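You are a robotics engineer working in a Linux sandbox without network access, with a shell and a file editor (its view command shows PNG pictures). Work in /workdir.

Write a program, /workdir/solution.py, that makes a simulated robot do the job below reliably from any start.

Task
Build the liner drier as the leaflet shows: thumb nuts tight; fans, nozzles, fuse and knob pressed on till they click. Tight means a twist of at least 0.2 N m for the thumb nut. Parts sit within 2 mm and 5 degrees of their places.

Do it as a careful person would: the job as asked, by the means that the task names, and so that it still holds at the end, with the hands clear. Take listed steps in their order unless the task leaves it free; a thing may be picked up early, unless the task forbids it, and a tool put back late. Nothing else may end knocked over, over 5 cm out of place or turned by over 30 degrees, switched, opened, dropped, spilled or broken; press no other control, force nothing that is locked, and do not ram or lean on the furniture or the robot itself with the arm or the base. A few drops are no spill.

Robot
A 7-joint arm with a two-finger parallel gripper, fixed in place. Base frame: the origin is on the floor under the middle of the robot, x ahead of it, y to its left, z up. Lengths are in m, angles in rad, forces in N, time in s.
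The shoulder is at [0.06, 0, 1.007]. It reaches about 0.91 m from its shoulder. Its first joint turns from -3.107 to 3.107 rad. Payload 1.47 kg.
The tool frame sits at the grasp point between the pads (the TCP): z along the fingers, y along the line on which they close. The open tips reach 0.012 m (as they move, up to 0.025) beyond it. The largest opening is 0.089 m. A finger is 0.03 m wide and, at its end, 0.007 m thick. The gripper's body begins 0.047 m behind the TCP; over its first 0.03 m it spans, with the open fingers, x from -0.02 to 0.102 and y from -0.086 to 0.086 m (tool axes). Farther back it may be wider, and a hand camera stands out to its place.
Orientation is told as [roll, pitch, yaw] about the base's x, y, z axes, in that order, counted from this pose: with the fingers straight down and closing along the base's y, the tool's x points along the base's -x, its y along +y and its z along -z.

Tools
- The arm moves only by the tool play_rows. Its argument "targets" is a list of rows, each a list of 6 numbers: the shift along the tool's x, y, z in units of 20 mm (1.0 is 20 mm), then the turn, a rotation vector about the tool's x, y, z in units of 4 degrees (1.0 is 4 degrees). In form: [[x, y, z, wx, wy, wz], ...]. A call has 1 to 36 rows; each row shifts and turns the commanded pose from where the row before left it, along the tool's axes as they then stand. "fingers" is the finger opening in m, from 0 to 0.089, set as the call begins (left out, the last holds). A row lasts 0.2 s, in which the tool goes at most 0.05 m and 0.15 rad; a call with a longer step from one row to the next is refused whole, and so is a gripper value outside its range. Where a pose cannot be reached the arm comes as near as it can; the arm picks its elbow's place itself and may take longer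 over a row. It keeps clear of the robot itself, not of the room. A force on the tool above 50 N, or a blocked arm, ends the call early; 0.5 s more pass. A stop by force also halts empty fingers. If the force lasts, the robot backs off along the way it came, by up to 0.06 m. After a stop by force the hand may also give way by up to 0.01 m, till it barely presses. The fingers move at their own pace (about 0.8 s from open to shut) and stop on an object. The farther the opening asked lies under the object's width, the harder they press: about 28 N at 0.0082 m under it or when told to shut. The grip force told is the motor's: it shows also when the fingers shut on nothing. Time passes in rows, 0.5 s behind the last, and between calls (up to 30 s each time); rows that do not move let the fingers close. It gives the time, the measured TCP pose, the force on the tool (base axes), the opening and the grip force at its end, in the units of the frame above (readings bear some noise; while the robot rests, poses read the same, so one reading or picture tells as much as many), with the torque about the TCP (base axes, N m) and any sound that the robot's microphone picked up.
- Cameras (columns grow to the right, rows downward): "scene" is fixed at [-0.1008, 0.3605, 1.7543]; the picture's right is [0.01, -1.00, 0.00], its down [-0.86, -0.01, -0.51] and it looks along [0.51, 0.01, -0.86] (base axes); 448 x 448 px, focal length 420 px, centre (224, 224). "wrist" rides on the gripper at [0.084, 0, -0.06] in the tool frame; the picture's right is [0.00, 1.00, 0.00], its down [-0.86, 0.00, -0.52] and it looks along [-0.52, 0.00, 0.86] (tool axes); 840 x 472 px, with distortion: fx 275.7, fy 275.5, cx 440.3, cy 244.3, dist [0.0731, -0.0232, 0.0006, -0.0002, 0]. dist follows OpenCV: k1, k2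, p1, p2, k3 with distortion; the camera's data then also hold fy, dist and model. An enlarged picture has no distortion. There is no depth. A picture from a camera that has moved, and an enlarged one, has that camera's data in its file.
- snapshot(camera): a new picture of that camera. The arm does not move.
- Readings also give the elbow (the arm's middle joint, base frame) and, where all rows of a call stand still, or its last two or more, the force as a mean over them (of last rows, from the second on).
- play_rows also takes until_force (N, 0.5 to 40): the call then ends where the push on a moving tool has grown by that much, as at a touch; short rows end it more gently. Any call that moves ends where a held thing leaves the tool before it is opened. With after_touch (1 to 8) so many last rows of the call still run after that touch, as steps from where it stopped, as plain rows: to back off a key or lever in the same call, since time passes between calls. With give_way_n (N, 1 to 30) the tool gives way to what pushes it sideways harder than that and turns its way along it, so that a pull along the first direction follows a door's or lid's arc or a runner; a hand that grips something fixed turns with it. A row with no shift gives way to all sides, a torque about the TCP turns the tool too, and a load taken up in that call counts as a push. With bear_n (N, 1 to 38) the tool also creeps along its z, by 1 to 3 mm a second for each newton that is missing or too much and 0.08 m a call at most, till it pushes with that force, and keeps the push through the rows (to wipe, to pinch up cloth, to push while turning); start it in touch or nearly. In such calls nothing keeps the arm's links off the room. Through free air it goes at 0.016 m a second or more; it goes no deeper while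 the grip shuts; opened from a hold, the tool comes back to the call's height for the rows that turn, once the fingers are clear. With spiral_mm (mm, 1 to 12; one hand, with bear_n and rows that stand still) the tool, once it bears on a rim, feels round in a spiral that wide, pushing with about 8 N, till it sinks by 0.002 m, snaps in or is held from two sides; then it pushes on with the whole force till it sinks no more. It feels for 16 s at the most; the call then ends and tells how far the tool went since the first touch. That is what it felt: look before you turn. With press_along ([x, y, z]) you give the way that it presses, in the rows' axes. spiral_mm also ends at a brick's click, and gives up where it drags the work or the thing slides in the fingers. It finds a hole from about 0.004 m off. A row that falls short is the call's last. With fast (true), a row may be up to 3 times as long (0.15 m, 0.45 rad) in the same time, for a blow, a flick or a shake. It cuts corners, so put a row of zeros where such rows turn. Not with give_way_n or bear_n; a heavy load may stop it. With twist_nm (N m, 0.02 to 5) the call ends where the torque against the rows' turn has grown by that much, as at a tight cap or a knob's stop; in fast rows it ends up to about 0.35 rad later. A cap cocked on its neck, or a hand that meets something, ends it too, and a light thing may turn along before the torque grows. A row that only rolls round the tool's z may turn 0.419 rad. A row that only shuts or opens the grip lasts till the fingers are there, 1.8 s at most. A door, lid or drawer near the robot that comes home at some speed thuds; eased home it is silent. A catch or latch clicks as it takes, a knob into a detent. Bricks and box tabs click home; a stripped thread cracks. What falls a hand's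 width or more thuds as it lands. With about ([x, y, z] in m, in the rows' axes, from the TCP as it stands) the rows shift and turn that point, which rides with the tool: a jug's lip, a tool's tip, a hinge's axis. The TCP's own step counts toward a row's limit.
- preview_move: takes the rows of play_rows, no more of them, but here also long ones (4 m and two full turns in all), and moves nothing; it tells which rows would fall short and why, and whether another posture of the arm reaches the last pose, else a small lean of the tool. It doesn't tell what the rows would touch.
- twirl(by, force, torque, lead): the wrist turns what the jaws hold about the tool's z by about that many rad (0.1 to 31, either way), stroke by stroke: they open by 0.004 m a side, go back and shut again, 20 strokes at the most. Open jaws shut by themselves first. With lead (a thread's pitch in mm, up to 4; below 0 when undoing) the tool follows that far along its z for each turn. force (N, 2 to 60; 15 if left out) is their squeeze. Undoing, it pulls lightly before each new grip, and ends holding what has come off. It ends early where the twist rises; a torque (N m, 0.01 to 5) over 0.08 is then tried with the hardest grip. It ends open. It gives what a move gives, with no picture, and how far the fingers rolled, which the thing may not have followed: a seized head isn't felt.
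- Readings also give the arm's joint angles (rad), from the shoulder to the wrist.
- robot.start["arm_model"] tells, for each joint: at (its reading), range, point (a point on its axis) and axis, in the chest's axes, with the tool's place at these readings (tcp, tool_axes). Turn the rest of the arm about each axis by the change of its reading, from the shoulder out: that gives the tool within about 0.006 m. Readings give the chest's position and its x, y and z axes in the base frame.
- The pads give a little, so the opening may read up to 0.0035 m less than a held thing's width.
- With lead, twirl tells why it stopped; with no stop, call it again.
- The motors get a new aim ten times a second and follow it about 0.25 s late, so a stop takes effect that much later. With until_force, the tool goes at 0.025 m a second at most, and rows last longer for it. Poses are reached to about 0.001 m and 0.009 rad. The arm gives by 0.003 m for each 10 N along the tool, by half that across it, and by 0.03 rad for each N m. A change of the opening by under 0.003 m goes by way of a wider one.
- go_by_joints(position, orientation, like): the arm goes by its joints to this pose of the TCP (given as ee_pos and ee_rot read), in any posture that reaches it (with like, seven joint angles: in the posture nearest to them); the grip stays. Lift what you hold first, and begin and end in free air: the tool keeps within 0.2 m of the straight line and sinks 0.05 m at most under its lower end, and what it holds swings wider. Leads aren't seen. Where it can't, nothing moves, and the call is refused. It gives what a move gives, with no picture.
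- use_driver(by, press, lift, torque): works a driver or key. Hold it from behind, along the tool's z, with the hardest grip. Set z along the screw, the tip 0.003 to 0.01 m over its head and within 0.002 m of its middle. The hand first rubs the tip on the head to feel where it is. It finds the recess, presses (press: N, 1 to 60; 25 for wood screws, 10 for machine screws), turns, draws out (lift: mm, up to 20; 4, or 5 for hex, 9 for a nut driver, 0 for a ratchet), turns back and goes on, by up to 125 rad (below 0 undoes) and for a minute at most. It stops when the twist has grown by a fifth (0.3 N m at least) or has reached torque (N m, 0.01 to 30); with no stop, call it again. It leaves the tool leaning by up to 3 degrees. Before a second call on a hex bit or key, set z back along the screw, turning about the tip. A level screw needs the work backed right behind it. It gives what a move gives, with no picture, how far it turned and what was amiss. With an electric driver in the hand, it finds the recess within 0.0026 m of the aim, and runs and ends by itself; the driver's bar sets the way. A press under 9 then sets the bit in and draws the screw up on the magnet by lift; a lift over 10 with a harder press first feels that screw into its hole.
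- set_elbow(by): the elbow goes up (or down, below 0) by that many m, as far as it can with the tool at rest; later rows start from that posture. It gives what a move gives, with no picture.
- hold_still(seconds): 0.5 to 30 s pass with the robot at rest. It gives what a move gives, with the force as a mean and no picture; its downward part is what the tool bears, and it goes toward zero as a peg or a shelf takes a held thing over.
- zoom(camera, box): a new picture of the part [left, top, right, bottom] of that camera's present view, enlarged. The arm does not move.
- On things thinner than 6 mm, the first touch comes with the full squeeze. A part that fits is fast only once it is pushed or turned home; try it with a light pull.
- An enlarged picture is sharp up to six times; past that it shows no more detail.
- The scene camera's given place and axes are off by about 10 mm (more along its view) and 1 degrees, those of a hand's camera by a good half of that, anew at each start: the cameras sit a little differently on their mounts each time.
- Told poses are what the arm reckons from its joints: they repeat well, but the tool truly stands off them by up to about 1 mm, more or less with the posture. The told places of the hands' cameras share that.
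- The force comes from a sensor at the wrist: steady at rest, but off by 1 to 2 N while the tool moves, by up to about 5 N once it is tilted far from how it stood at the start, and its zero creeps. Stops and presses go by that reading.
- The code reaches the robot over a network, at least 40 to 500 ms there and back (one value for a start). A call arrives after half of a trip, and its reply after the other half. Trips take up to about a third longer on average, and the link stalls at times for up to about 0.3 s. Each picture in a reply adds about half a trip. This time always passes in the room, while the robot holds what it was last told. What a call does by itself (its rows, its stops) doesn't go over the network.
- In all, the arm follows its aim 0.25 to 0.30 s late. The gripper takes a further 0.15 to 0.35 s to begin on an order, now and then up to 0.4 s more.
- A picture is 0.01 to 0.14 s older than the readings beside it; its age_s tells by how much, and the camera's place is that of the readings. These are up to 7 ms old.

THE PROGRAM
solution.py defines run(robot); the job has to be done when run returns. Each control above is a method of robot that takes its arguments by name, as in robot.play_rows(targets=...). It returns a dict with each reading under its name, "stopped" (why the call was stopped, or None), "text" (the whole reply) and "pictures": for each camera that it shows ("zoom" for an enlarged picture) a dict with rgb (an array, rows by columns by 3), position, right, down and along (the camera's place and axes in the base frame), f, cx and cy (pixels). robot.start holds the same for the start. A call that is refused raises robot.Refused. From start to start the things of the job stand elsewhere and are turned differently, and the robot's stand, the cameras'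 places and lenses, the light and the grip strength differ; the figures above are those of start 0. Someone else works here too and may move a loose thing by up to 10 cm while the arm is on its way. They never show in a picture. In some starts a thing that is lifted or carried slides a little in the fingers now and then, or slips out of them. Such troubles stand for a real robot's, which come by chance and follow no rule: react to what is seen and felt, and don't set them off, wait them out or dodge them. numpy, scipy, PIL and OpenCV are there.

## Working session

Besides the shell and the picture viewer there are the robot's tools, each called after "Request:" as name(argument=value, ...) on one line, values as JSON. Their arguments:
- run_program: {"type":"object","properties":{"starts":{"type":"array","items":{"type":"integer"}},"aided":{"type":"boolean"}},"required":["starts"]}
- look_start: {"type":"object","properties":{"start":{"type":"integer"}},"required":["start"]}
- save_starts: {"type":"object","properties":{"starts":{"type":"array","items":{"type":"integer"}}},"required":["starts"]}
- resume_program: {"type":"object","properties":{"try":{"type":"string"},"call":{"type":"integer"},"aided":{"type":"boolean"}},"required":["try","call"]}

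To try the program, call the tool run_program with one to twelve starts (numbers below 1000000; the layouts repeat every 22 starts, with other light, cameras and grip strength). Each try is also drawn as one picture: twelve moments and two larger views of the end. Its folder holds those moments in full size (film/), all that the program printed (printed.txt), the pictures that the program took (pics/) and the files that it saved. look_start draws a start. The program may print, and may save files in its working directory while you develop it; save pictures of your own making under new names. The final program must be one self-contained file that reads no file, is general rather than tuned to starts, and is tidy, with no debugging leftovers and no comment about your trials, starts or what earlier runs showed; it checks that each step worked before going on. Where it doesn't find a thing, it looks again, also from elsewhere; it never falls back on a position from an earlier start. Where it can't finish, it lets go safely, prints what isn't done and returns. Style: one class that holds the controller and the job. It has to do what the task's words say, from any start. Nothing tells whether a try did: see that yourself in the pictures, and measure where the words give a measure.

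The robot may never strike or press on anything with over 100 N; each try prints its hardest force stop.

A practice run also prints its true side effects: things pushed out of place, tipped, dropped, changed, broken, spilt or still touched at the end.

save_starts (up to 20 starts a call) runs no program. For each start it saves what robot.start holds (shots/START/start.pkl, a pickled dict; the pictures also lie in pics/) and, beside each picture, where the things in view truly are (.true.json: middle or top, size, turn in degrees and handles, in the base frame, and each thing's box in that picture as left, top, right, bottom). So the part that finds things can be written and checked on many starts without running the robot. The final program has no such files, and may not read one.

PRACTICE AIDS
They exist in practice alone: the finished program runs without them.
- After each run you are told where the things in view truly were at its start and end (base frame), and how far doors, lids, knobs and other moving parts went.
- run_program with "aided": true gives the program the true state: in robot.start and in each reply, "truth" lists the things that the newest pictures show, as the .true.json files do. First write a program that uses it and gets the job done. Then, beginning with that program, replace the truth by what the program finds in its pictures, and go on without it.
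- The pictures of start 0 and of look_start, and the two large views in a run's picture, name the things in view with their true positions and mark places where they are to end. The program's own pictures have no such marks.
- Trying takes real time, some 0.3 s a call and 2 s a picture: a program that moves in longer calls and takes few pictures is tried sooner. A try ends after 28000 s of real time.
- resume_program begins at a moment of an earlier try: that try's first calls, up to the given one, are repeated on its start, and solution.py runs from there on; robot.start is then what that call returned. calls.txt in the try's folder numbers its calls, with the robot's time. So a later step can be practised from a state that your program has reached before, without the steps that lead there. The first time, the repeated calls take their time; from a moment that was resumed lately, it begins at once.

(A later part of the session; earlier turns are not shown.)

```bash
cd /workdir && cat src/a_geo.py src/b_models.py
```

```text
"""Builds the liner drier as its leaflet shows.

Every part is known by its shape. The program finds the parts by fitting these shapes to the edges in
the hand camera's pictures, plans each grip against a height map of the bench, measures the part again
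in the fingers, sets it in its place by feel and checks it there before it goes on.
"""
from types import SimpleNamespace as Record

import cv2
import numpy as np
from scipy import ndimage
from scipy.optimize import least_squares
from scipy.spatial.transform import Rotation

MM = 1e-3
X, Y, Z = np.eye(3)
inv, norm, rad = np.linalg.inv, np.linalg.norm, np.radians


# ---------------------------------------------------------------- poses (4 x 4 matrices)

def unit(v):
    return v / np.maximum(norm(v, axis=-1, keepdims=True), 1e-12)


def turn(vector):
    return Rotation.from_rotvec(vector).as_matrix()


def turn_of(matrix):
    return Rotation.from_matrix(matrix[:3, :3]).as_rotvec()


def heading(angle):
    return np.stack([np.cos(angle), np.sin(angle), np.zeros_like(angle)], axis=-1)


def pose(origin=(0, 0, 0), axes=np.eye(3)):
    matrix = np.eye(4)
    matrix[:3, :3], matrix[:3, 3] = axes, origin
    return matrix


def carry(matrix, points):
    return points @ matrix[:3, :3].T + matrix[:3, 3]


def shifted(matrix, by):
    return pose(by) @ matrix


def nudged(matrix, step):
    """The pose shifted by step[:3] and turned about its own origin by step[3:6], in base axes."""
    return pose(matrix[:3, 3] + step[:3], turn(step[3:6]) @ matrix[:3, :3])


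def swing(start, end):
    """The shortest turn that takes one direction to another."""
    axis = np.cross(start, end)
    if norm(axis) < 1e-9:
        axis = np.cross(start, X if abs(start[0]) < 0.9 else Y)
    return turn(unit(axis) * angle_between(start, end))


def angle_between(a, b):
    return np.arccos(np.clip(np.sum(unit(a) * unit(b), axis=-1), -1, 1))


def wrap(angle):
    return (angle + np.pi) % (2 * np.pi) - np.pi


# ---------------------------------------------------------------- shapes (given in mm, kept in m)
# A shape is a set of solids with the edges that a camera may see on them. An edge sample is a row of
# nine numbers: its place, its direction, and the way out of the solid.

def line(start, end, out=Z, spacing=3.0):
    start, end = np.array(start, float), np.array(end, float)
    count = int(np.clip(norm(end - start) / spacing, 3, 40))
    places = start + np.outer((np.arange(count) + 0.5) / count, end - start)
    return np.hstack([places * MM, np.tile(np.r_[unit(end - start), unit(np.array(out, float))], (count, 1))])


def circle(radius, centre, out=(0, 1)):
    count = int(np.clip(3 * radius, 16, 48))
    spoke = heading(np.arange(count) * 2 * np.pi / count + radius)
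    return np.hstack([(spoke * radius + centre) * MM, np.cross(Z, spoke), unit(spoke * out[0] + Z * out[1])])


def rectangle(x, y, z, out=Z):
    corners = [(x[0], y[0], z), (x[1], y[0], z), (x[1], y[1], z), (x[0], y[1], z)]
    return np.vstack([line(corners[i - 1], corners[i], out) for i in range(4)])


def turned(profile, at=(0, 0, 0)):
    """A turned solid from its outline of (radius, height) corners: up the outside, down the inside."""
    profile = np.array(profile, float)
    along = unit(np.roll(profile, -1, axis=0) - profile)
    normals = np.c_[along[:, 1], -along[:, 0]]
    edges = [circle(r, np.add(at, Z * z), normals[i] + normals[i - 1]) for i, (r, z) in enumerate(profile) if r > 0]
    reach = profile[:, 0].max()
    return Record(profile=profile * MM, normals=normals, at=np.array(at) * MM, edges=np.vstack(edges),
                  low=np.add(at, [-reach, -reach, profile[:, 1].min()]) * MM,
                  high=np.add(at, [reach, reach, profile[:, 1].max()]) * MM)


def block(x, y, z):
    limits, edges = np.array([sorted(x), sorted(y), sorted(z)], float), []
    for axis in range(3):
        for a, b in ((0, 0), (0, 1), (1, 0), (1, 1)):
            sides = np.roll([0, a, b], axis)
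            start, out = limits[[0, 1, 2], sides], np.roll([0, 2 * a - 1, 2 * b - 1], axis)
            edges.append(line(start, start + np.eye(3)[axis] * np.ptp(limits[axis]), out))
    return Record(profile=None, edges=np.vstack(edges), low=limits[:, 0] * MM, high=limits[:, 1] * MM)


def shape(*solids, marks=(), bulk=()):
    """Marks are further edges on the solids; bulk takes up room but shows no edges and hides nothing."""
    whole = [*solids, *bulk]
    low, high = np.min([s.low for s in whole], axis=0), np.max([s.high for s in whole], axis=0)
    return Record(solids=solids, whole=whole, edges=np.vstack([s.edges for s in solids] + list(marks)), low=low, high=high,
                  middle=(low + high) / 2, radius=norm(high - low) / 2, skins={})


def outline(solid, eye):
    """Edge samples along the two lines where a turned solid's sides curve out of the eye's sight."""
    rows, eye = [np.empty((0, 9))], eye - solid.at
    for start, end, (nr, nz) in zip(solid.profile, np.roll(solid.profile, -1, axis=0), solid.normals):
        length = norm(end - start)
        cosine = (nr * start[0] - nz * (eye[2] - start[1])) / max(nr * np.hypot(*eye[:2]), 1e-9)
        if nr > 0.1 and length > 2.5 * MM and abs(cosine) < 1:
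            count = int(max(3, length / (2 * MM)))
            r, z = (start + np.outer((np.arange(count) + 0.5) / count, end - start)).T
            for side in (-1, 1):
                spoke = heading(np.arctan2(eye[1], eye[0]) + side * np.arccos(cosine))
                fixed = np.tile(np.r_[nr * Z - nz * spoke, nr * spoke + nz * Z], (count, 1))
                rows.append(np.hstack([np.outer(r, spoke) + np.outer(z, Z) + solid.at, fixed]))
    return np.vstack(rows)


def blocked(solid, points, eye):
    """Tells for each point whether the solid lies between it and the eye."""
    rays = eye - points + 1e-12
    near, far = (solid.low - points) / rays, (solid.high - points) / rays
    hit = np.maximum(np.minimum(near, far).max(axis=1), 0) < np.minimum(np.maximum(near, far).min(axis=1), 1)
    if solid.profile is None or not hit.any():
        return hit
    (px, py, pz), (dx, dy, dz) = (points[hit] - solid.at).T[:, :, None], rays[hit].T[:, :, None]
    (r0, z0), (r1, z1) = solid.profile.T, np.roll(solid.profile, -1, axis=0).T
    flat = np.abs(z1 - z0) < 1e-6
    t = (z0 - pz) / dz
    radius = np.hypot(px + t * dx, py + t * dy)
    crossed = flat & (t > 0) & (t < 1) & ((radius - r0) * (radius - r1) < 0)
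    slope = (r1 - r0) / np.where(flat, 1, z1 - z0)
    r, dr = r0 + slope * (pz - z0), slope * dz
    a, b, c = dx * dx + dy * dy - dr * dr, px * dx + py * dy - r * dr, px * px + py * py - r * r
    square = b * b - a * c
    for side in (-1, 1):
        t = (side * np.sqrt(np.maximum(square, 0)) - b) / np.where(a == 0, 1e-15, a)
        crossed |= ~flat & (square > 0) & (t > 0) & (t < 1) & ((pz + t * dz - z0) * (pz + t * dz - z1) < 0)
    hit[hit] = crossed.any(axis=1)
    return hit


def hidden(points, eye, bodies):
    """Tells for each point whether one of the (shape, pose) bodies hides it from the eye."""
    result = np.zeros(len(points), bool)
    for form, place in bodies:
        back = inv(place)
        local_points, local_eye = carry(back, points), carry(back, eye)
        for solid in form.solids:
            result |= blocked(solid, local_points, local_eye)
    return result


# ---------------------------------------------------------------- the kit, the bench and the hand

BENCH_TOP, BOARD_THICKNESS, BASE_HEIGHT = 0.74, 0.008, 0.045
WELLS, STUDS, FUSE_HOLE, KNOB_SHAFT, SLOT = (-100, 100), (-26, 26), (-35, -58), (35, -58), (0, 60)


def pin(radius, height, at):
    return turned([(0, 0.12), (radius, 0.12), (radius, height - 1.1), (radius - 1, height), (0, height)], (*at, 0))


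SLAB = shape(block((-144.8, 144.8), (-79.8, 79.8), (-17.7, 0)))
BASE = shape(*SLAB.solids,
             *[turned([(23, 0.12), (23, 6.7), (19, 7.8), (19, 0.12)], (x, 0, 0)) for x in WELLS],
             *[pin(3, 26.2, (x, 0)) for x in STUDS], pin(3, 12.1, KNOB_SHAFT),
             marks=[circle(14.4, (x, 0, 0)) for x in WELLS]
             + [circle(5.4, (*FUSE_HOLE, 0)), rectangle((-35.65, 35.65), (53.35, 66.65), 0)])

BOARD = shape(block((-124.5, 124.5), (-134.5, 134.5), (0.12, 8)))
BOARD_SPACING = 0.61


def kind(name, count, form, crown, colour=None, patches=(), two_sided=False):
    """One kind of part, upright on z = 0 as it is built in. Its crown is the outline that shows best from above;
    its patches are samples of the faces that have its colour."""
    patches = np.vstack([np.empty((0, 9)), *patches])
    return Record(name=name, count=count, form=form, crown=crown, colour=colour, patches=patches, two_sided=two_sided,
                  round=form.solids[0].profile is not None, mark=patches[:, :3].mean(axis=0) if len(patches) else form.middle)


def rings(height, *radii, out=(0, 1)):
    return np.vstack([circle(radius, Z * height, out) for radius in radii])


def belts(*corners):
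    return np.vstack([circle(radius, Z * height, (1, 0)) for radius, height in corners])


def window(x, z):
    corners = np.array([(-x, 6, z), (x, 6, z), (x, 6, 42 - z), (-x, 6, 42 - z)])
    return np.vstack([line(corners[i - 1] * [1, y, 1], corners[i] * [1, y, 1], Y * y) for i in range(4) for y in (-1, 1)])


HUE_ANGLES = {"red": 1, "orange": -43, "yellow": -83, "teal": 174, "blue": 121}
MOTOR = kind("motor", 2, shape(turned([(0, 0), (14, 0), (14, 24), (14, 34), (14, 37), (13, 38), (2, 38), (2, 49.2),
                                       (1.2, 50), (0, 50)])), rings(38, 13.5), "blue", [belts((14, 28), (14, 30))])
FAN = kind("fan", 2, shape(turned([(21, 0), (21, 11), (19, 11), (19, 0)]),
                           turned([(0, 0), (8, 0), (8, 12.4), (6, 16), (0, 16)])), rings(11, 21, 19, 8))
DUCT = kind("duct", 2, shape(turned([(33, 0), (33, 3.2), (27, 3.2), (27, 66), (24.2, 66), (24.2, 0)])), rings(66, 27, 24.2), "black")
BAR = kind("clamp bar", 1, shape(block((-71.4, 71.4), (-10.85, 10.85), (0, 8.65)), marks=[circle(3.5, (x, 0, 8.65)) for x in STUDS]),
           rectangle((-71.4, 71.4), (-10.85, 10.85), 8.65), two_sided=True)
NUT = kind("thumb nut", 2, shape(turned([(12.9, 0), (12.9, 12), (3.5, 12), (3.5, 0)]), marks=[rings(12, 3.7, 3.9, 4.1)]),
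           rings(12, 12.9, 3.8), "yellow", [rings(12, 8), rings(0, 8, out=(0, -1))], two_sided=True)
KNOB = kind("knob", 1, shape(turned([(0, 0), (13, 0), (13, 12), (12.75, 12), (12.75, 15.3), (11.25, 17), (0, 17)])),
            rings(16, 12.5), "yellow", [rings(17, 1, 2, 3)])
FUSE = kind("fuse", 1, shape(turned([(0, 0), (5, 0), (5, 16), (9, 16), (9, 28.8), (7.8, 30), (0, 30)])),
            rings(29, 8.7), "red", [rings(30, 5), belts((9, 19), (9, 25))])
FILTER = kind("filter", 1, shape(block((-35, 35), (-6, 6), (0, 42)), marks=[window(30, 6)]),
              rectangle((-35, 35), (-21, 21), 12), "blue", [window(32.5, 3)], two_sided=True)
BARREL = kind("heater barrel", 2, shape(turned([(23, 0), (23, 9), (27, 9), (27, 26), (27, 36), (23.5, 36), (23.5, 26), (19, 26), (19, 0)])),
              rings(36, 27, 23.5), "orange", [rings(36, 25.2), belts((27, 14), (27, 21), (27, 31))])
NOZZLE = kind("nozzle", 2, shape(turned([(23, 0), (23, 9), (27, 9), (27, 24), (17, 58.8), (13.4, 58.8), (20, 24), (20, 0)]),
                                 bulk=[turned([(0, 58), (15, 58), (11, 65), (4, 69), (0, 69)])]),
              rings(58.8, 17, 13.4), "teal", [belts((27, 16)), rings(33, 24.5, out=(3, 1)), rings(47, 20.5, out=(3, 1))])
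RING = kind("spare ring", 1, shape(turned([(10.6, 0), (10.6, 10), (6.4, 10), (6.4, 0)])), rings(10, 10.6, 6.4), "black", [rings(10, 8.5)], two_sided=True)
KINDS = DUCT, BARREL, NOZZLE, FILTER, BAR, FAN, NUT, KNOB, FUSE, RING, MOTOR
NOZZLE_SAG = rad(16)
FILTER_FLAT = pose([0, 0.021, 0.006], turn(X * np.pi / 2))

# The bench's frame has x along the front edge and y toward the back. What stands along the back is kept clear of.
TABLE_CORNER = np.array([-0.46, -0.2])
TABLE = shape(block((298, 397), (165, 264), (0.12, 7)),
              marks=[line((x, -200, 0), (x + 290, -200, 0), spacing=8) for x in (-460, -170, 120, 410)]
              + [line((-460, -200, 0), (-460, 180, 0), spacing=6)])
LEAFLET = shape(block((-456, -35), (0, 4), (0, 345))), pose([0, 0.195, 0.005], turn(-X * rad(28)))
POLISHER = shape(block((-65, 65), (-61, 61), (0.12, 47)), block((33, 57), (-66, -61), (8, 26)),
                 turned([(0, 47), (34, 47), (34, 50.4), (25.5, 60), (25.5, 101), (16, 101), (16, 126), (0, 126)])), pose([0.2, 0.24, 0])
BACK_ROW = shape(block((-25, 105), (265, 365), (0, 32)), turned([(0, 0), (27, 0), (27, 28), (0, 28)], (347, 215, 0)),
                 block((486, 1100), (85, 222), (0, 5)), *[block((x - 8, x + 8), (215, 280), (0, 13)) for x in (490, 558, 625)],
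                 block((400, 1100), (295, 380), (0, 160)), block((-460, 1100), (380, 480), (0, 600)))


def tip_reach(width):
    """How far the finger tips stand beyond the TCP at this opening."""
    return np.sqrt(0.055 ** 2 - (width / 2 - 0.009) ** 2) - 0.030


def finger_blocks(width):
    half, tip = width / 2 / MM, tip_reach(width) / MM
    steps = ((0, 7, 17.5, 0, 15.5), (0, 13.5, 40, 17.5, 15.5), (0, 22, 50, 40, 16), (4, 34, 70, 50, 16))
    return [block((-x, x), (side * (half + inner), side * (half + outer)), (tip - back, tip - front))
            for inner, outer, back, front, x in steps for side in (-1, 1)]


def hand_blocks(width):
    knuckles = max(width / 2 / MM + 42, 62)
    return [block((-21, 21), (-52, 52), (-80, -47)), block((-16, 16), (-knuckles, knuckles), (-95, -47)),
            block((-38, 38), (-55, 55), (-135, -80)), block((-52, -20), (-18, 18), (-110, -62)),
            block((66, 108), (-16, 16), (-85, -47)), block((30, 70), (-8, 8), (-115, -72)),
            block((-45, 45), (-45, 45), (-290, -135))]
```

```bash
cd /workdir && cat src/c_fit.py src/d_arm.py src/e_map.py
```

```text
# ---------------------------------------------------------------- pictures and shape fitting

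def make_view(picture, screens=()):
    """A picture without distortion, its camera's pose, and the bodies (the fingers) that stand before it."""
    axes = Rotation.from_matrix(np.column_stack([picture["right"], picture["down"], picture["along"]])).as_matrix()
    camera = pose(picture["position"], axes)
    return Record(rgb=np.asarray(picture["rgb"], np.uint8), told=camera, camera=camera, f=picture["f"],
                  centre=np.array([picture["cx"], picture["cy"]]) - 0.5, screens=list(screens), layers={})


def project(view, points):
    """The pixels and depths of points."""
    local = (points - view.camera[:3, 3]) @ view.camera[:3, :3]
    depth = np.maximum(local[..., 2], 1e-3)
    return local[..., :2] / depth[..., None] * view.f + view.centre, depth


def inside(view, pixels, margin=3):
    return np.all((pixels > margin) & (pixels < np.array(view.rgb.shape[1::-1]) - 1 - margin), axis=-1)


def rays_of(view, pixels):
    flat = (np.asarray(pixels, float) - view.centre) / view.f
    return unit(np.concatenate([flat, np.ones_like(flat[..., :1])], axis=-1) @ view.camera[:3, :3].T)


def on_plane(view, pixels, height):
    rays, eye = rays_of(view, pixels), view.camera[:3, 3]
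    return eye + rays * (height - eye[2]) / np.minimum(rays[..., 2:], -1e-3)


def sample(image, pixels):
    """The image's values at pixels (rows by columns by 2)."""
    return cv2.remap(image, pixels.astype(np.float32), None, cv2.INTER_LINEAR, borderMode=cv2.BORDER_CONSTANT)


def gradients(view, stride):
    """The picture's structure tensor (xx, xy, yy) for a search in steps of so many pixels."""
    if stride not in view.layers:
        image = cv2.GaussianBlur(np.log(view.rgb.astype(np.float32) + 25), (0, 0), 0.8 * stride)
        gx, gy = (cv2.Sobel(image, cv2.CV_32F, i, 1 - i, scale=stride / 8) for i in (1, 0))
        view.layers[stride] = np.dstack([(gx * gx).sum(2), (gx * gy).sum(2), (gy * gy).sum(2)])
    return view.layers[stride]


def edge_strength(tensor, nx, ny):
    """How much of an edge with this normal there is: the contrast across it less that along it."""
    xx, xy, yy = tensor[..., 0], tensor[..., 1], tensor[..., 2]
    across = np.maximum(xx * nx * nx + 2 * xy * nx * ny + yy * ny * ny, 0)
    return np.sqrt(across) - 1.5 * np.sqrt(np.maximum(xx + yy - across, 0))


def visible_edges(form, place, view, screens=()):
    """The shape's edge samples (in its own frame) that the view should show."""
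    eye = view.camera[:3, 3]
    local_eye = carry(inv(place), eye)
    edges = np.vstack([form.edges] + [outline(s, local_eye) for s in form.solids if s.profile is not None])
    edges = edges[inside(view, project(view, carry(place, edges[:, :3]))[0])]
    lifted = carry(place, edges[:, :3] + 0.15 * MM * edges[:, 6:])
    return edges[~hidden(lifted, eye, [(form, place), *view.screens, *screens])]


def edges_in_view(view, place, edges):
    """The edge samples' places, pixels, normals in the picture and m per pixel."""
    points = carry(place, edges[:, :3])
    pixels, depth = project(view, points)
    ahead = unit(project(view, points + 0.1 * MM * edges[:, 3:6] @ place[:3, :3].T)[0] - pixels)
    return points, pixels, ahead[:, ::-1] * [-1, 1], depth / view.f


def match_edges(view, place, edges, spread):
    """Looks across each edge sample, about spread (m) far, for the picture's edge. Gives the samples' places,
    how far off their edges are (m), the direction of that, and how much each match counts (0 to 1)."""
    points, pixels, normals, scale = edges_in_view(view, place, edges)
    width = np.maximum(spread / scale, 0.7)
    stride = int(2 ** np.clip(np.floor(np.log2(np.median(width) / 3)), 0, 3))
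    reach = int(min(np.ceil(2.5 * np.median(width) / stride) + 2, 30))
    steps = np.arange(-reach, reach + 1) * stride
    tensor = sample(gradients(view, stride), pixels[:, None] + steps[:, None] * normals[:, None])
    strength = np.maximum(edge_strength(tensor, normals[:, :1], normals[:, 1:]), 0)
    before, here, after = strength[:, :-2], strength[:, 1:-1], strength[:, 2:]
    offsets = steps[1:-1] + stride * 0.5 * (after - before) / np.maximum(2 * here - before - after, 1e-9)
    peak = (here > before) & (here >= after)
    offsets = np.where(peak, offsets, 0)
    worth = peak * here ** 2 / (here ** 2 + 0.025 ** 2) * np.exp(-0.5 * (offsets / width[:, None]) ** 2)
    best = np.arange(len(points)), worth.argmax(axis=1)
    slant = np.sum(normals * (pixels - view.centre), axis=1) / view.f
    across = np.c_[normals, -slant] @ view.camera[:3, :3].T
    return points, offsets[best] * scale, across, worth[best]


def fit(form, place, views, spreads=(2, 1, 0.5, 0.25), hold=(0.02,) * 3 + (1,) * 3, screens=(), anchor=None):
    """Moves the shape till its edges lie on those in the views. The spreads (mm) narrow the search stage by
    stage; hold tells how far (m and rad, base axes) the pose is expected to lie from anchor, or from its start.
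    Gives the pose, the share of the edges that were found, and their count."""
    anchor, stiffness = place if anchor is None else anchor, 1 / np.square(hold)
    found = shown = 0
    for spread in spreads:
        seen = [(view, visible_edges(form, place, view, screens)) for view in views]
        seen = [(view, edges) for view, edges in seen if len(edges) > 5]
        for _ in range(4):
            drift = np.r_[place[:3, 3] - anchor[:3, 3], turn_of(place @ inv(anchor))]
            matrix, vector, found, shown = np.diag(stiffness), -stiffness * drift, 0, 0
            for view, edges in seen:
                points, offsets, across, worth = match_edges(view, place, edges, spread * MM)
                rows = np.c_[across, np.cross(points - place[:3, 3], across)]
                weighted = rows.T * worth / (2 * spread * MM) ** 2
                matrix, vector = matrix + weighted @ rows, vector + weighted @ offsets
                found, shown = found + worth.sum(), shown + len(worth)
            place = nudged(place, np.linalg.solve(matrix, vector))
    return Record(pose=place, share=found / max(shown, 60), found=found)


# ---------------------------------------------------------------- the arm

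SHOULDER = np.array([0.06, 0, 1.007])
UPPER_ARM, FOREARM, FOREARM_BEND, WRIST_OFFSET, HAND_LENGTH = 0.2977, 0.3511, 0.2225, 0.076, 0.247
DOWN = np.diag([-1.0, 1, -1])
OUTWARD = np.diag([1.0, -1, -1])
ROLL_LIMIT = 2.65


def bearing(points):
    return np.arctan2(points[..., 1], points[..., 0] - SHOULDER[0])


def arm_terms(tool):
    """A tool pose as seen along the arm: bearing, radius, height, lean (two numbers) and roll. With no roll
    the camera faces away from the robot; joint 7 ends shortly before it faces the robot."""
    origin = tool[:3, 3]
    local = turn(-Z * bearing(origin)) @ tool[:3, :3]
    lean = swing(-Z, local[:, 2])
    side = lean.T @ local[:, 0]
    return np.r_[bearing(origin), np.hypot(*(origin - SHOULDER)[:2]), origin[2], turn_of(lean)[:2],
                 np.arctan2(side[1], side[0])]


def tool_from(terms):
    angle, radius, height, lean_x, lean_y, roll = terms
    return pose(heading(angle) * radius + [SHOULDER[0], 0, height],
                turn(Z * angle) @ turn([lean_x, lean_y, 0]) @ turn(Z * roll) @ OUTWARD)


def posture(tools):
    """How the arm would stand, elbow up, for a stack of tool poses: its elbow and wrist, the length it has to
    spare, and the angles of joints 5, 6 and 7."""
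    origin, fingers, camera_side = tools[:, :3, 3], tools[:, :3, 2], tools[:, :3, 0]
    neck = origin - HAND_LENGTH * fingers
    forearm = unit(neck - SHOULDER) + 0.3 * Z
    for _ in range(6):
        offset = unit(forearm - fingers * np.sum(forearm * fingers, axis=1, keepdims=True))
        wrist = neck - WRIST_OFFSET * offset
        span, way = norm(wrist - SHOULDER, axis=1, keepdims=True), unit(wrist - SHOULDER)
        level = unit(np.cross(way, Z))
        along = np.clip((UPPER_ARM ** 2 - FOREARM ** 2 + span ** 2) / (2 * span), -UPPER_ARM, UPPER_ARM)
        elbow = SHOULDER + way * along + np.cross(level, way) * np.sqrt(UPPER_ARM ** 2 - along ** 2)
        link = unit(wrist - elbow)
        forearm = link * np.cos(FOREARM_BEND) - np.cross(level, link) * np.sin(FOREARM_BEND)
    hinge = np.cross(offset, fingers)
    return Record(elbow=elbow, wrist=wrist, span=span[:, 0], spare=UPPER_ARM + FOREARM - span[:, 0],
                  twist=angle_between(hinge, -level), bend=angle_between(forearm, fingers),
                  roll=angle_between(offset, camera_side))


def elbow_up_joints(tool):
    """Roughly the joint angles of the posture that posture() describes."""
    arm = posture(tool[None])
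    elbow, wrist = arm.elbow[0] - SHOULDER, arm.wrist[0] - SHOULDER
    around = np.arctan2(wrist[1], wrist[0])
    return [around, np.arctan2(elbow @ heading(around), elbow[2]) - 0.177, 0.0,
            angle_between(elbow, wrist - elbow) + 0.4, 0.0, arm.bend[0], -arm_terms(tool)[5]]


# ---------------------------------------------------------------- the height map of the bench

CELL, MAP_CORNER, MAP_SIZE = 0.002, np.array([-0.8, -0.5]), (900, 480)


def ticks(start, end, spacing):
    return np.linspace(start, end, int(np.ceil(norm(np.subtract(end, start)) / spacing)) + 1)


def skin(solids, spacing):
    """Points spread over the outside of solids. Turned ones are taken as closed at both ends."""
    clouds = []
    for solid in solids:
        if solid.profile is None:
            for axis in range(3):
                spans = [(a, b) if i == axis else ticks(a, b, spacing) for i, (a, b) in enumerate(zip(solid.low, solid.high))]
                clouds.append(np.stack(np.meshgrid(*spans), axis=-1).reshape(-1, 3))
        else:
            corners = np.vstack([[0, solid.low[2]], solid.profile[:solid.profile[:, 1].argmax() + 1], [0, solid.high[2]]])
            for radius, height in np.vstack([ticks(a, b, spacing) for a, b in zip(corners, corners[1:])]):
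                clouds.append(heading(ticks(0, 2 * np.pi, spacing / max(radius, 1e-6))) * radius + Z * height + solid.at)
    return np.vstack(clouds)


def skin_of(form, spacing):
    if spacing not in form.skins:
        form.skins[spacing] = skin(form.whole, spacing)
    return form.skins[spacing]


def cells_of(bench, points):
    flat = (points[..., :2] - bench[:2, 3]) @ bench[:2, :2]
    index = np.clip(np.rint((flat - MAP_CORNER) / CELL).astype(int), 0, np.subtract(MAP_SIZE, 1))
    return index[..., 0], index[..., 1]


def raised(heights, bench, bodies):
    """The height map with these (shape, pose) bodies added."""
    heights = heights.copy()
    for form, place in bodies:
        points = carry(place, skin_of(form, 0.7 * CELL))
        np.maximum.at(heights, cells_of(bench, points), points[:, 2].astype(np.float32))
    return heights


def widened(heights, margin):
    size = 2 * int(round(margin / CELL)) + 1
    return cv2.dilate(heights, cv2.getStructuringElement(cv2.MORPH_ELLIPSE, (size, size)))


def headroom(heights, bench, tools, points):
    """For each of a stack of poses, how far the lowest of the points that it carries stays over the map."""
    local = inv(bench) @ tools
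    local[:, :2, 3] -= MAP_CORNER - CELL / 2
    local[:, :2] /= CELL
    local[:, 2, 3] += bench[2, 3]
    x, y, z = (local[:, :3].astype(np.float32) @ np.c_[points, np.ones(len(points))].T.astype(np.float32)).transpose(1, 0, 2)
    under = heights[np.clip(x.astype(int), 0, MAP_SIZE[0] - 1), np.clip(y.astype(int), 0, MAP_SIZE[1] - 1)]
    return (z - under).min(axis=1)


def survey_site(views, guess):
    """The bench's frame with two height maps: the floor that parts lie on, and all that is fixed."""
    flat = (0.02, 0.02, 1e-5, 1e-4, 1e-4, 1)
    starts = level_guesses(views, guess, (-0.1, 0.1), (-0.1, 0.1), TABLE.edges[TABLE.edges[:, 2] < 0.2 * MM][::2],
                           rad(np.arange(-8, 8.1, 0.5)), 3, 0.004)
    bench = max((fit(TABLE, start, views, (8, 4, 2, 1), flat) for start in starts + [guess]), key=lambda r: r.share).pose
    bench = pose([*bench[:2, 3], guess[2, 3]], turn(Z * np.arctan2(bench[1, 0], bench[0, 0])))
    x, y = np.meshgrid(*[corner + np.arange(size) * CELL for corner, size in zip(MAP_CORNER, MAP_SIZE)], indexing="ij")
    floor = np.where((x > TABLE_CORNER[0]) & (y > TABLE_CORNER[1]), bench[2, 3], bench[2, 3] - 0.1).astype(np.float32)
    low = [(TABLE, bench)]
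    for side in (-0.5 * BOARD_SPACING, 0.5 * BOARD_SPACING):
        starts = level_guesses(views, bench, (side - 0.12, side + 0.12), (-0.12, 0.12), rectangle((-124.5, 124.5), (-134.5, 134.5), 8)[::2],
                               rad(np.arange(-10, 10.1, 1)), 1, 0.004)
        low += [(BOARD, fit(BOARD, start, views, (4, 2, 1), flat).pose) for start in starts]
    tall = [(form, fit(form, bench @ place, views, (12, 8, 4, 2, 1), flat).pose) for form, place in (LEAFLET, POLISHER)]
    floor = raised(floor, bench, low)
    fixed = raised(floor, bench, tall)
    for solid in BACK_ROW.solids:
        within = (x >= solid.low[0]) & (x <= solid.high[0]) & (y >= solid.low[1]) & (y <= solid.high[1])
        fixed[within] = np.maximum(fixed[within], bench[2, 3] + solid.high[2])
    return Record(bench=bench, bare_floor=floor, bare_fixed=fixed, tall=tall)


def stand_base(site, base):
    """Adds the base to the site's maps. The floor is kept twice, with its steps drawn in and drawn out a little."""
    floor = raised(site.bare_floor, site.bench, [(SLAB, base)])
    site.floor, site.brim = -widened(-floor, 0.004), widened(floor, 0.004)
    site.base, site.fixed = base, raised(site.bare_fixed, site.bench, [(BASE, base)])
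```

```bash
cd /workdir && cat src/f_find.py
```

```text
# ---------------------------------------------------------------- finding things

def hues(rgb):
    """Red and blue against green, as logarithms."""
    light = np.log(rgb.astype(np.float32) + 6)
    return np.stack([light[..., 0] - light[..., 1], light[..., 2] - light[..., 1]], axis=-1)


def cast_of(rgb):
    """The hue that grey things have in this picture."""
    return np.median(hues(cv2.blur(rgb, (3, 3))).reshape(-1, 2), axis=0)


def grid_on(frame, x_range, y_range, cell):
    x, y = np.meshgrid(np.arange(*x_range, cell), np.arange(*y_range, cell))
    return carry(frame, np.dstack([x, y, np.zeros_like(x)]))


def find_bench(view):
    """The frame midway between the two parts boards (x toward the beige one, y toward the back), and how well
    the view's colours bear that out."""
    tint = hues(cv2.blur(view.rgb, (3, 3))) - cast_of(view.rgb)
    boards = np.dstack([norm(tint - hue, axis=-1) < 0.06 for hue in ((-0.2, -0.11), (0.05, -0.14))]).astype(np.float32)
    cell, best = 0.01, (-1, None)
    gap = int(round(BOARD_SPACING / cell))
    for yaw in rad(np.arange(0, 360, 2)):
        frame = pose([0.4, 0.2, BENCH_TOP + BOARD_THICKNESS], turn(Z * yaw))
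        grid = grid_on(frame, (-1, 1), (-0.7, 0.7), cell)
        cover = cv2.blur(sample(boards, project(view, grid)[0]), (25, 27))
        score = cover[:, :-gap, 0] + cover[:, gap:, 1]
        row, column = np.unravel_index(score.argmax(), score.shape)
        if score[row, column] > best[0]:
            middle = (grid[row, column] + grid[row, column + gap]) / 2
            best = score[row, column], pose(middle - Z * BOARD_THICKNESS, frame[:3, :3])
    return best[1], best[0] / 2


def level_edges(views, frame, x_range, y_range, cell):
    """The views' edges as they would lie in the frame's plane: one layer for each of twelve directions."""
    grid = grid_on(frame, x_range, y_range, cell / 2)
    angles = np.arange(12) * np.pi / 12
    total, count = np.zeros((12, *grid[::2, ::2].shape[:2]), np.float32), np.zeros(grid[::2, ::2].shape[:2], np.float32)
    for view in views:
        pixels = project(view, grid)[0]
        shown = inside(view, pixels, 8)
        if shown[::2, ::2].any():
            x, y, wide, high = cv2.boundingRect(shown[::2, ::2].astype(np.uint8))
            fine, coarse = np.s_[2 * y:2 * (y + high), 2 * x:2 * (x + wide)], np.s_[y:y + high, x:x + wide]
            tensor = gradients(Record(rgb=sample(view.rgb, pixels[fine]), layers={}), 1)
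            for layer, angle in zip(total, angles):
                strength = np.maximum(edge_strength(tensor, np.float32(np.cos(angle)), np.float32(np.sin(angle))), 0)
                worth = strength ** 2 / (strength ** 2 + 0.03 ** 2) * shown[fine]
                layer[coarse] += cv2.dilate(worth, np.ones((3, 3)))[::2, ::2]
            count += shown[::2, ::2]
    return total / np.maximum(count, 1)


def level_guesses(views, frame, x_range, y_range, edges, yaws, most, cell=0.002):
    """The likeliest poses on the frame's plane of a shape with these edges, which all lie at one height."""
    pad = int(norm(edges[:, :2], axis=1).max() / cell) + 2
    border = np.array([-pad, pad]) * cell
    layers = level_edges(views, shifted(frame, Z * edges[:, 2].mean()), x_range + border, y_range + border, cell)
    high, wide = np.subtract(layers.shape[1:], 2 * pad)
    scores = np.zeros((len(yaws), high, wide), np.float32)
    for score, yaw in zip(scores, yaws):
        cells = np.rint(edges[:, :3] @ turn(Z * yaw).T / cell).astype(int) + pad
        ways = np.rint((np.arctan2(edges[:, 4], edges[:, 3]) + yaw) / np.pi * 12 + 6).astype(int) % 12
        for (x, y, _), way in zip(cells, ways):
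            score += layers[way, y:y + high, x:x + wide]
    best = scores.max(axis=0) / len(edges)
    rows, columns = np.nonzero((best == cv2.dilate(best, np.ones((13, 13)))) & (best > 0.2))
    order = np.argsort(-best[rows, columns])[:most]
    return [frame @ pose([x_range[0] + x * cell, y_range[0] + y * cell, 0], turn(Z * yaws[scores[:, y, x].argmax()]))
            for y, x in zip(rows[order], columns[order])]


def showing(views, place, most):
    """The views that show this place, those with it nearest to their middle first."""
    offsets = [np.abs(project(view, place[:3, 3])[0] / view.rgb.shape[1::-1] - 0.5).max() for view in views]
    return [views[i] for i in np.argsort(offsets)[:most] if offsets[i] < 0.5]


def find_base(views, bench):
    top = rectangle((-145, 145), (-80, 80), 0)[::2]
    guesses = level_guesses(views, shifted(bench, Z * BASE_HEIGHT), (-0.35, 0.35), (-0.2, 0.2), top, rad(np.arange(0, 180, 2)), 3, 0.004)
    fits = [fit(BASE, place @ pose(axes=turn(Z * flip)), [view], (6, 3, 1.5, 0.8, 0.5))
            for place in guesses for flip in (0, np.pi) for view in showing(views, place, 1)]
    return max(fits, key=lambda result: result.share, default=None)


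def camera_error(views, base):
    """How the hand camera truly sits against where it is told to be, and the base's pose: the two that make
    all the views of the base agree. Also gives the number of views that do."""
    def misfit(x):
        place = nudged(base, x[6:])
        gaps = [(p[:3, 3] - place[:3, 3], turn_of(p @ inv(place)))
                for p in (told @ nudged(error, x[:6]) @ local for told, local in seen)]
        level = (place[2, 3] - BENCH_TOP - BASE_HEIGHT) / 0.001
        return np.r_[(np.array(gaps).reshape(-1, 2, 3) / [[0.0004], [0.002]]).ravel(), x[:6] / 0.02, level]

    error = np.eye(4)
    for spreads in ((8, 4, 2, 1, 0.5), (4, 2, 1, 0.5), (1, 0.5, 0.25)):
        fits = [fit(BASE, base, [view], spreads) for view in views]
        seen = [(view.told, inv(view.camera) @ result.pose) for view, result in zip(views, fits) if result.share > 0.52]
        step = least_squares(misfit, np.zeros(12), loss="soft_l1", x_scale=1e-3).x
        error, base = nudged(error, step[:6]), nudged(base, step[6:])
        for view in views:
            view.camera = view.told @ error
    return Record(error=error, base=base, views=len(seen), fun=misfit(np.zeros(12)), shares=[f.share for f in fits])


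def paint(view, colour):
    """Tells for each pixel whether it has this colour."""
    if colour not in view.layers:
        rgb = cv2.blur(view.rgb, (3, 3))
        if colour == "black":
            view.layers[colour] = rgb.max(axis=2) < 0.48 * np.percentile(rgb.max(axis=2), 80)
        else:
            tint = hues(rgb) - view.cast
            length = norm(tint, axis=-1)
            view.layers[colour] = (length > 0.33) & (tint @ heading(rad(HUE_ANGLES[colour]))[:2] > 0.94 * length)
    return view.layers[colour]


def colour_match(kind, place, views, screens=()):
    """How well (0 to 1) the views have the part's colour where it should show."""
    points, normals, hits = carry(place, kind.patches[:, :3]), kind.patches[:, 6:] @ place[:3, :3].T, [[True] * 3]
    for view in views if len(points) else ():
        eye, pixels = view.camera[:3, 3], project(view, points)[0]
        shown = inside(view, pixels) & (np.sum(normals * unit(eye - points), axis=1) > 0.4)
        shown &= ~hidden(points + 0.5 * MM * normals, eye, [(kind.form, place), *view.screens, *screens])
        hits.append(paint(view, kind.colour)[tuple(np.rint(pixels[shown]).astype(int).T[::-1])])
    return min(np.concatenate(hits).mean() / 0.65, 1)


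def tilts(angles, spacing):
    """Turns that lean the z axis by these angles (degrees), all the way round."""
    return [turn(heading(way) * angle) for angle in rad(angles)
            for way in np.linspace(0, 2 * np.pi, max(int(round(2 * np.pi * np.sin(angle) / rad(spacing))), 1), endpoint=False)]


def rested(site, form, place):
    """The pose, raised or lowered till the shape rests on the floor under it."""
    return shifted(place, -Z * headroom(site.floor, site.bench, place[None], skin_of(form, 0.004))[0])


def squared(kind, place):
    """The nearest pose in which the part stands square on one of its faces, or lies on its side."""
    up = place[2, :3]
    if kind.round and abs(up[2]) < 0.7:
        sag = NOZZLE_SAG if kind is NOZZLE else 0
        up = unit(up * [1, 1, 0]) * np.cos(sag) - Z * np.sin(sag)
    else:
        up = np.sign(up) * (np.abs(up) == np.abs(up).max())
    axes = swing(place[:3, :3] @ up, Z) @ place[:3, :3] if up @ place[2, :3] < 1 - 1e-12 else place[:3, :3]
    return pose(carry(place, kind.form.middle) - axes @ kind.form.middle, axes)


def best_fit(site, kind, guesses, views, screens=(), coarse=4):
    """The best that comes of fitting the part from each of the guessed poses. One that rests square is preferred."""
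    def worth(result):
        over, under = (headroom(heights, site.bench, result.pose[None], skin_of(kind.form, 0.004))[0] for heights in (site.brim, site.floor))
        return result.share * np.clip(1.15 - max(over, -under) / 0.015, 0, 1) * (0.85 if result.pose[2, 2] < -0.5 else 1)

    finest = max(np.min([project(view, guesses[0][:3, 3])[1] / view.f for view in views]) / MM * 0.7, 0.2 * len(views))
    spreads, results = np.geomspace(coarse, finest, 5), [Record(pose=place) for place in guesses]
    for stage, keep in ((spreads[:2], 6), (spreads[1:4], 2), (spreads[3:], 1)):
        results = [fit(kind.form, r.pose, views, stage, (0.01,) * 3 + (0.5,) * 3, screens) for r in results]
        results = sorted(results, key=worth, reverse=True)[:keep]
    free = results[0]
    square = fit(kind.form, rested(site, kind.form, squared(kind, free.pose)), views, spreads[1:], (0.01, 0.01, 1e-4, 1e-3, 1e-3, 0.5), screens)
    best = square if square.share > 0.88 * worth(free) else free
    colour = colour_match(kind, best.pose, views, screens)
    return Record(kind=kind, pose=best.pose, share=worth(best) * colour, square=best is square, colour=colour)


def colour_spots(kind, views, height):
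    """Where the views show patches of the part's colour and size, taken to lie at this height."""
    spots = []
    for view in views if kind.colour else ():
        mask = cv2.morphologyEx(paint(view, kind.colour).astype(np.uint8), cv2.MORPH_CLOSE, np.ones((5, 5)))
        _, _, stats, centres = cv2.connectedComponentsWithStats(mask)
        for (x, y, wide, high, area), centre in zip(stats[1:], centres[1:]):
            spot = on_plane(view, centre, height)
            radius = kind.form.radius * view.f / project(view, spot)[1]
            whole = inside(view, np.array([[x, y], [x + wide, y + high]]), 1).all()
            if whole and area > 0.03 * radius ** 2 and max(wide, high) < 2.4 * radius:
                spots.append(spot)
    return spots


def tumbled(site, kind, pivot, spot, view):
    """Guesses at a part in all the attitudes that it can rest in, each with its pivot on the sight line to the spot."""
    attitudes = tilts([0, 18, 36], 20) + tilts([90 + np.degrees(NOZZLE_SAG) * (kind is NOZZLE)], 20) + tilts([180] * (not kind.two_sided and kind is not MOTOR and kind is not NOZZLE), 20)
    if not kind.round:
        flat = FILTER_FLAT[:3, :3] if kind is FILTER else np.eye(3)
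        attitudes = [turn(Z * yaw) @ axes for yaw in rad(np.arange(0, 180, 12)) for axes in (flat, np.eye(3))[:1 + (kind is FILTER)]]
    guesses = []
    for axes in attitudes:
        height = carry(rested(site, kind.form, pose(spot - axes @ pivot, axes)), pivot)[2]
        guesses.append(pose(on_plane(view, project(view, spot)[0], height) - axes @ pivot, axes))
    return guesses


def find_parts(site, views, wanted, known, x_range, y_range):
    """Finds so many parts of each wanted kind, or fewer, in this area of the bench and apart from the known bodies."""
    found, taken = [], raised(np.where(site.fixed > site.brim + 0.006, 2, 0).astype(np.float32), site.bench, known)

    def vacant(point):
        on_bench = np.all(carry(inv(site.bench), point)[:2] > TABLE_CORNER - 0.004)
        return on_bench and not taken[cells_of(site.bench, point)] and point[2] > site.floor[cells_of(site.bench, point)] - 0.005

    def lacking(kind):
        return wanted.get(kind.name, 0) - sum(part.kind is kind for part in found)

    def accept(parts, enough):
        for part in sorted(parts, key=lambda part: -part.share):
            if part.share > enough and lacking(part.kind) and vacant(carry(part.pose, part.kind.form.middle)):
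                found.append(part)
                taken[:] = raised(taken, site.bench, [(part.kind.form, part.pose)])

    doubtful, screens = {}, known + [(SLAB, site.base)]
    for kind in filter(lacking, KINDS):
        yaws = [0] if kind.round else rad(np.arange(0, 180, 2))
        places = level_guesses(views, shifted(site.bench, Z * 0.004), x_range, y_range, kind.crown, yaws, 60)
        doubtful[kind.name] = parts = []
        for place in [place @ FILTER_FLAT if kind is FILTER else place for place in places]:
            near = showing(views, place @ pose(kind.form.middle), 3)
            if near and lacking(kind) and len(parts) < kind.count + 4 and vacant(carry(place, kind.form.middle)):
                parts.append(best_fit(site, kind, [place], near, screens))
                accept(parts[-1:], 0.5)
    for kind in filter(lacking, KINDS):
        parts, tried = sorted(doubtful[kind.name], key=lambda part: -part.share), []
        spots = [(kind.form.middle, carry(part.pose, kind.form.middle)) for part in parts if 0.3 < part.share < 0.5]
        spots += [(kind.mark, spot) for spot in colour_spots(kind, views, site.bench[2, 3] + 0.004 + kind.mark[2])]
        for pivot, spot in spots if kind is not RING else ():
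            near = showing(views, pose(spot), 3)
            if near and vacant(spot) and all(norm((spot - other)[:2]) > 0.015 for other in tried):
                tried.append(spot)
                parts.append(best_fit(site, kind, tumbled(site, kind, pivot, spot, near[0]), near, screens))
        accept(parts, 0.33)
    return found
```

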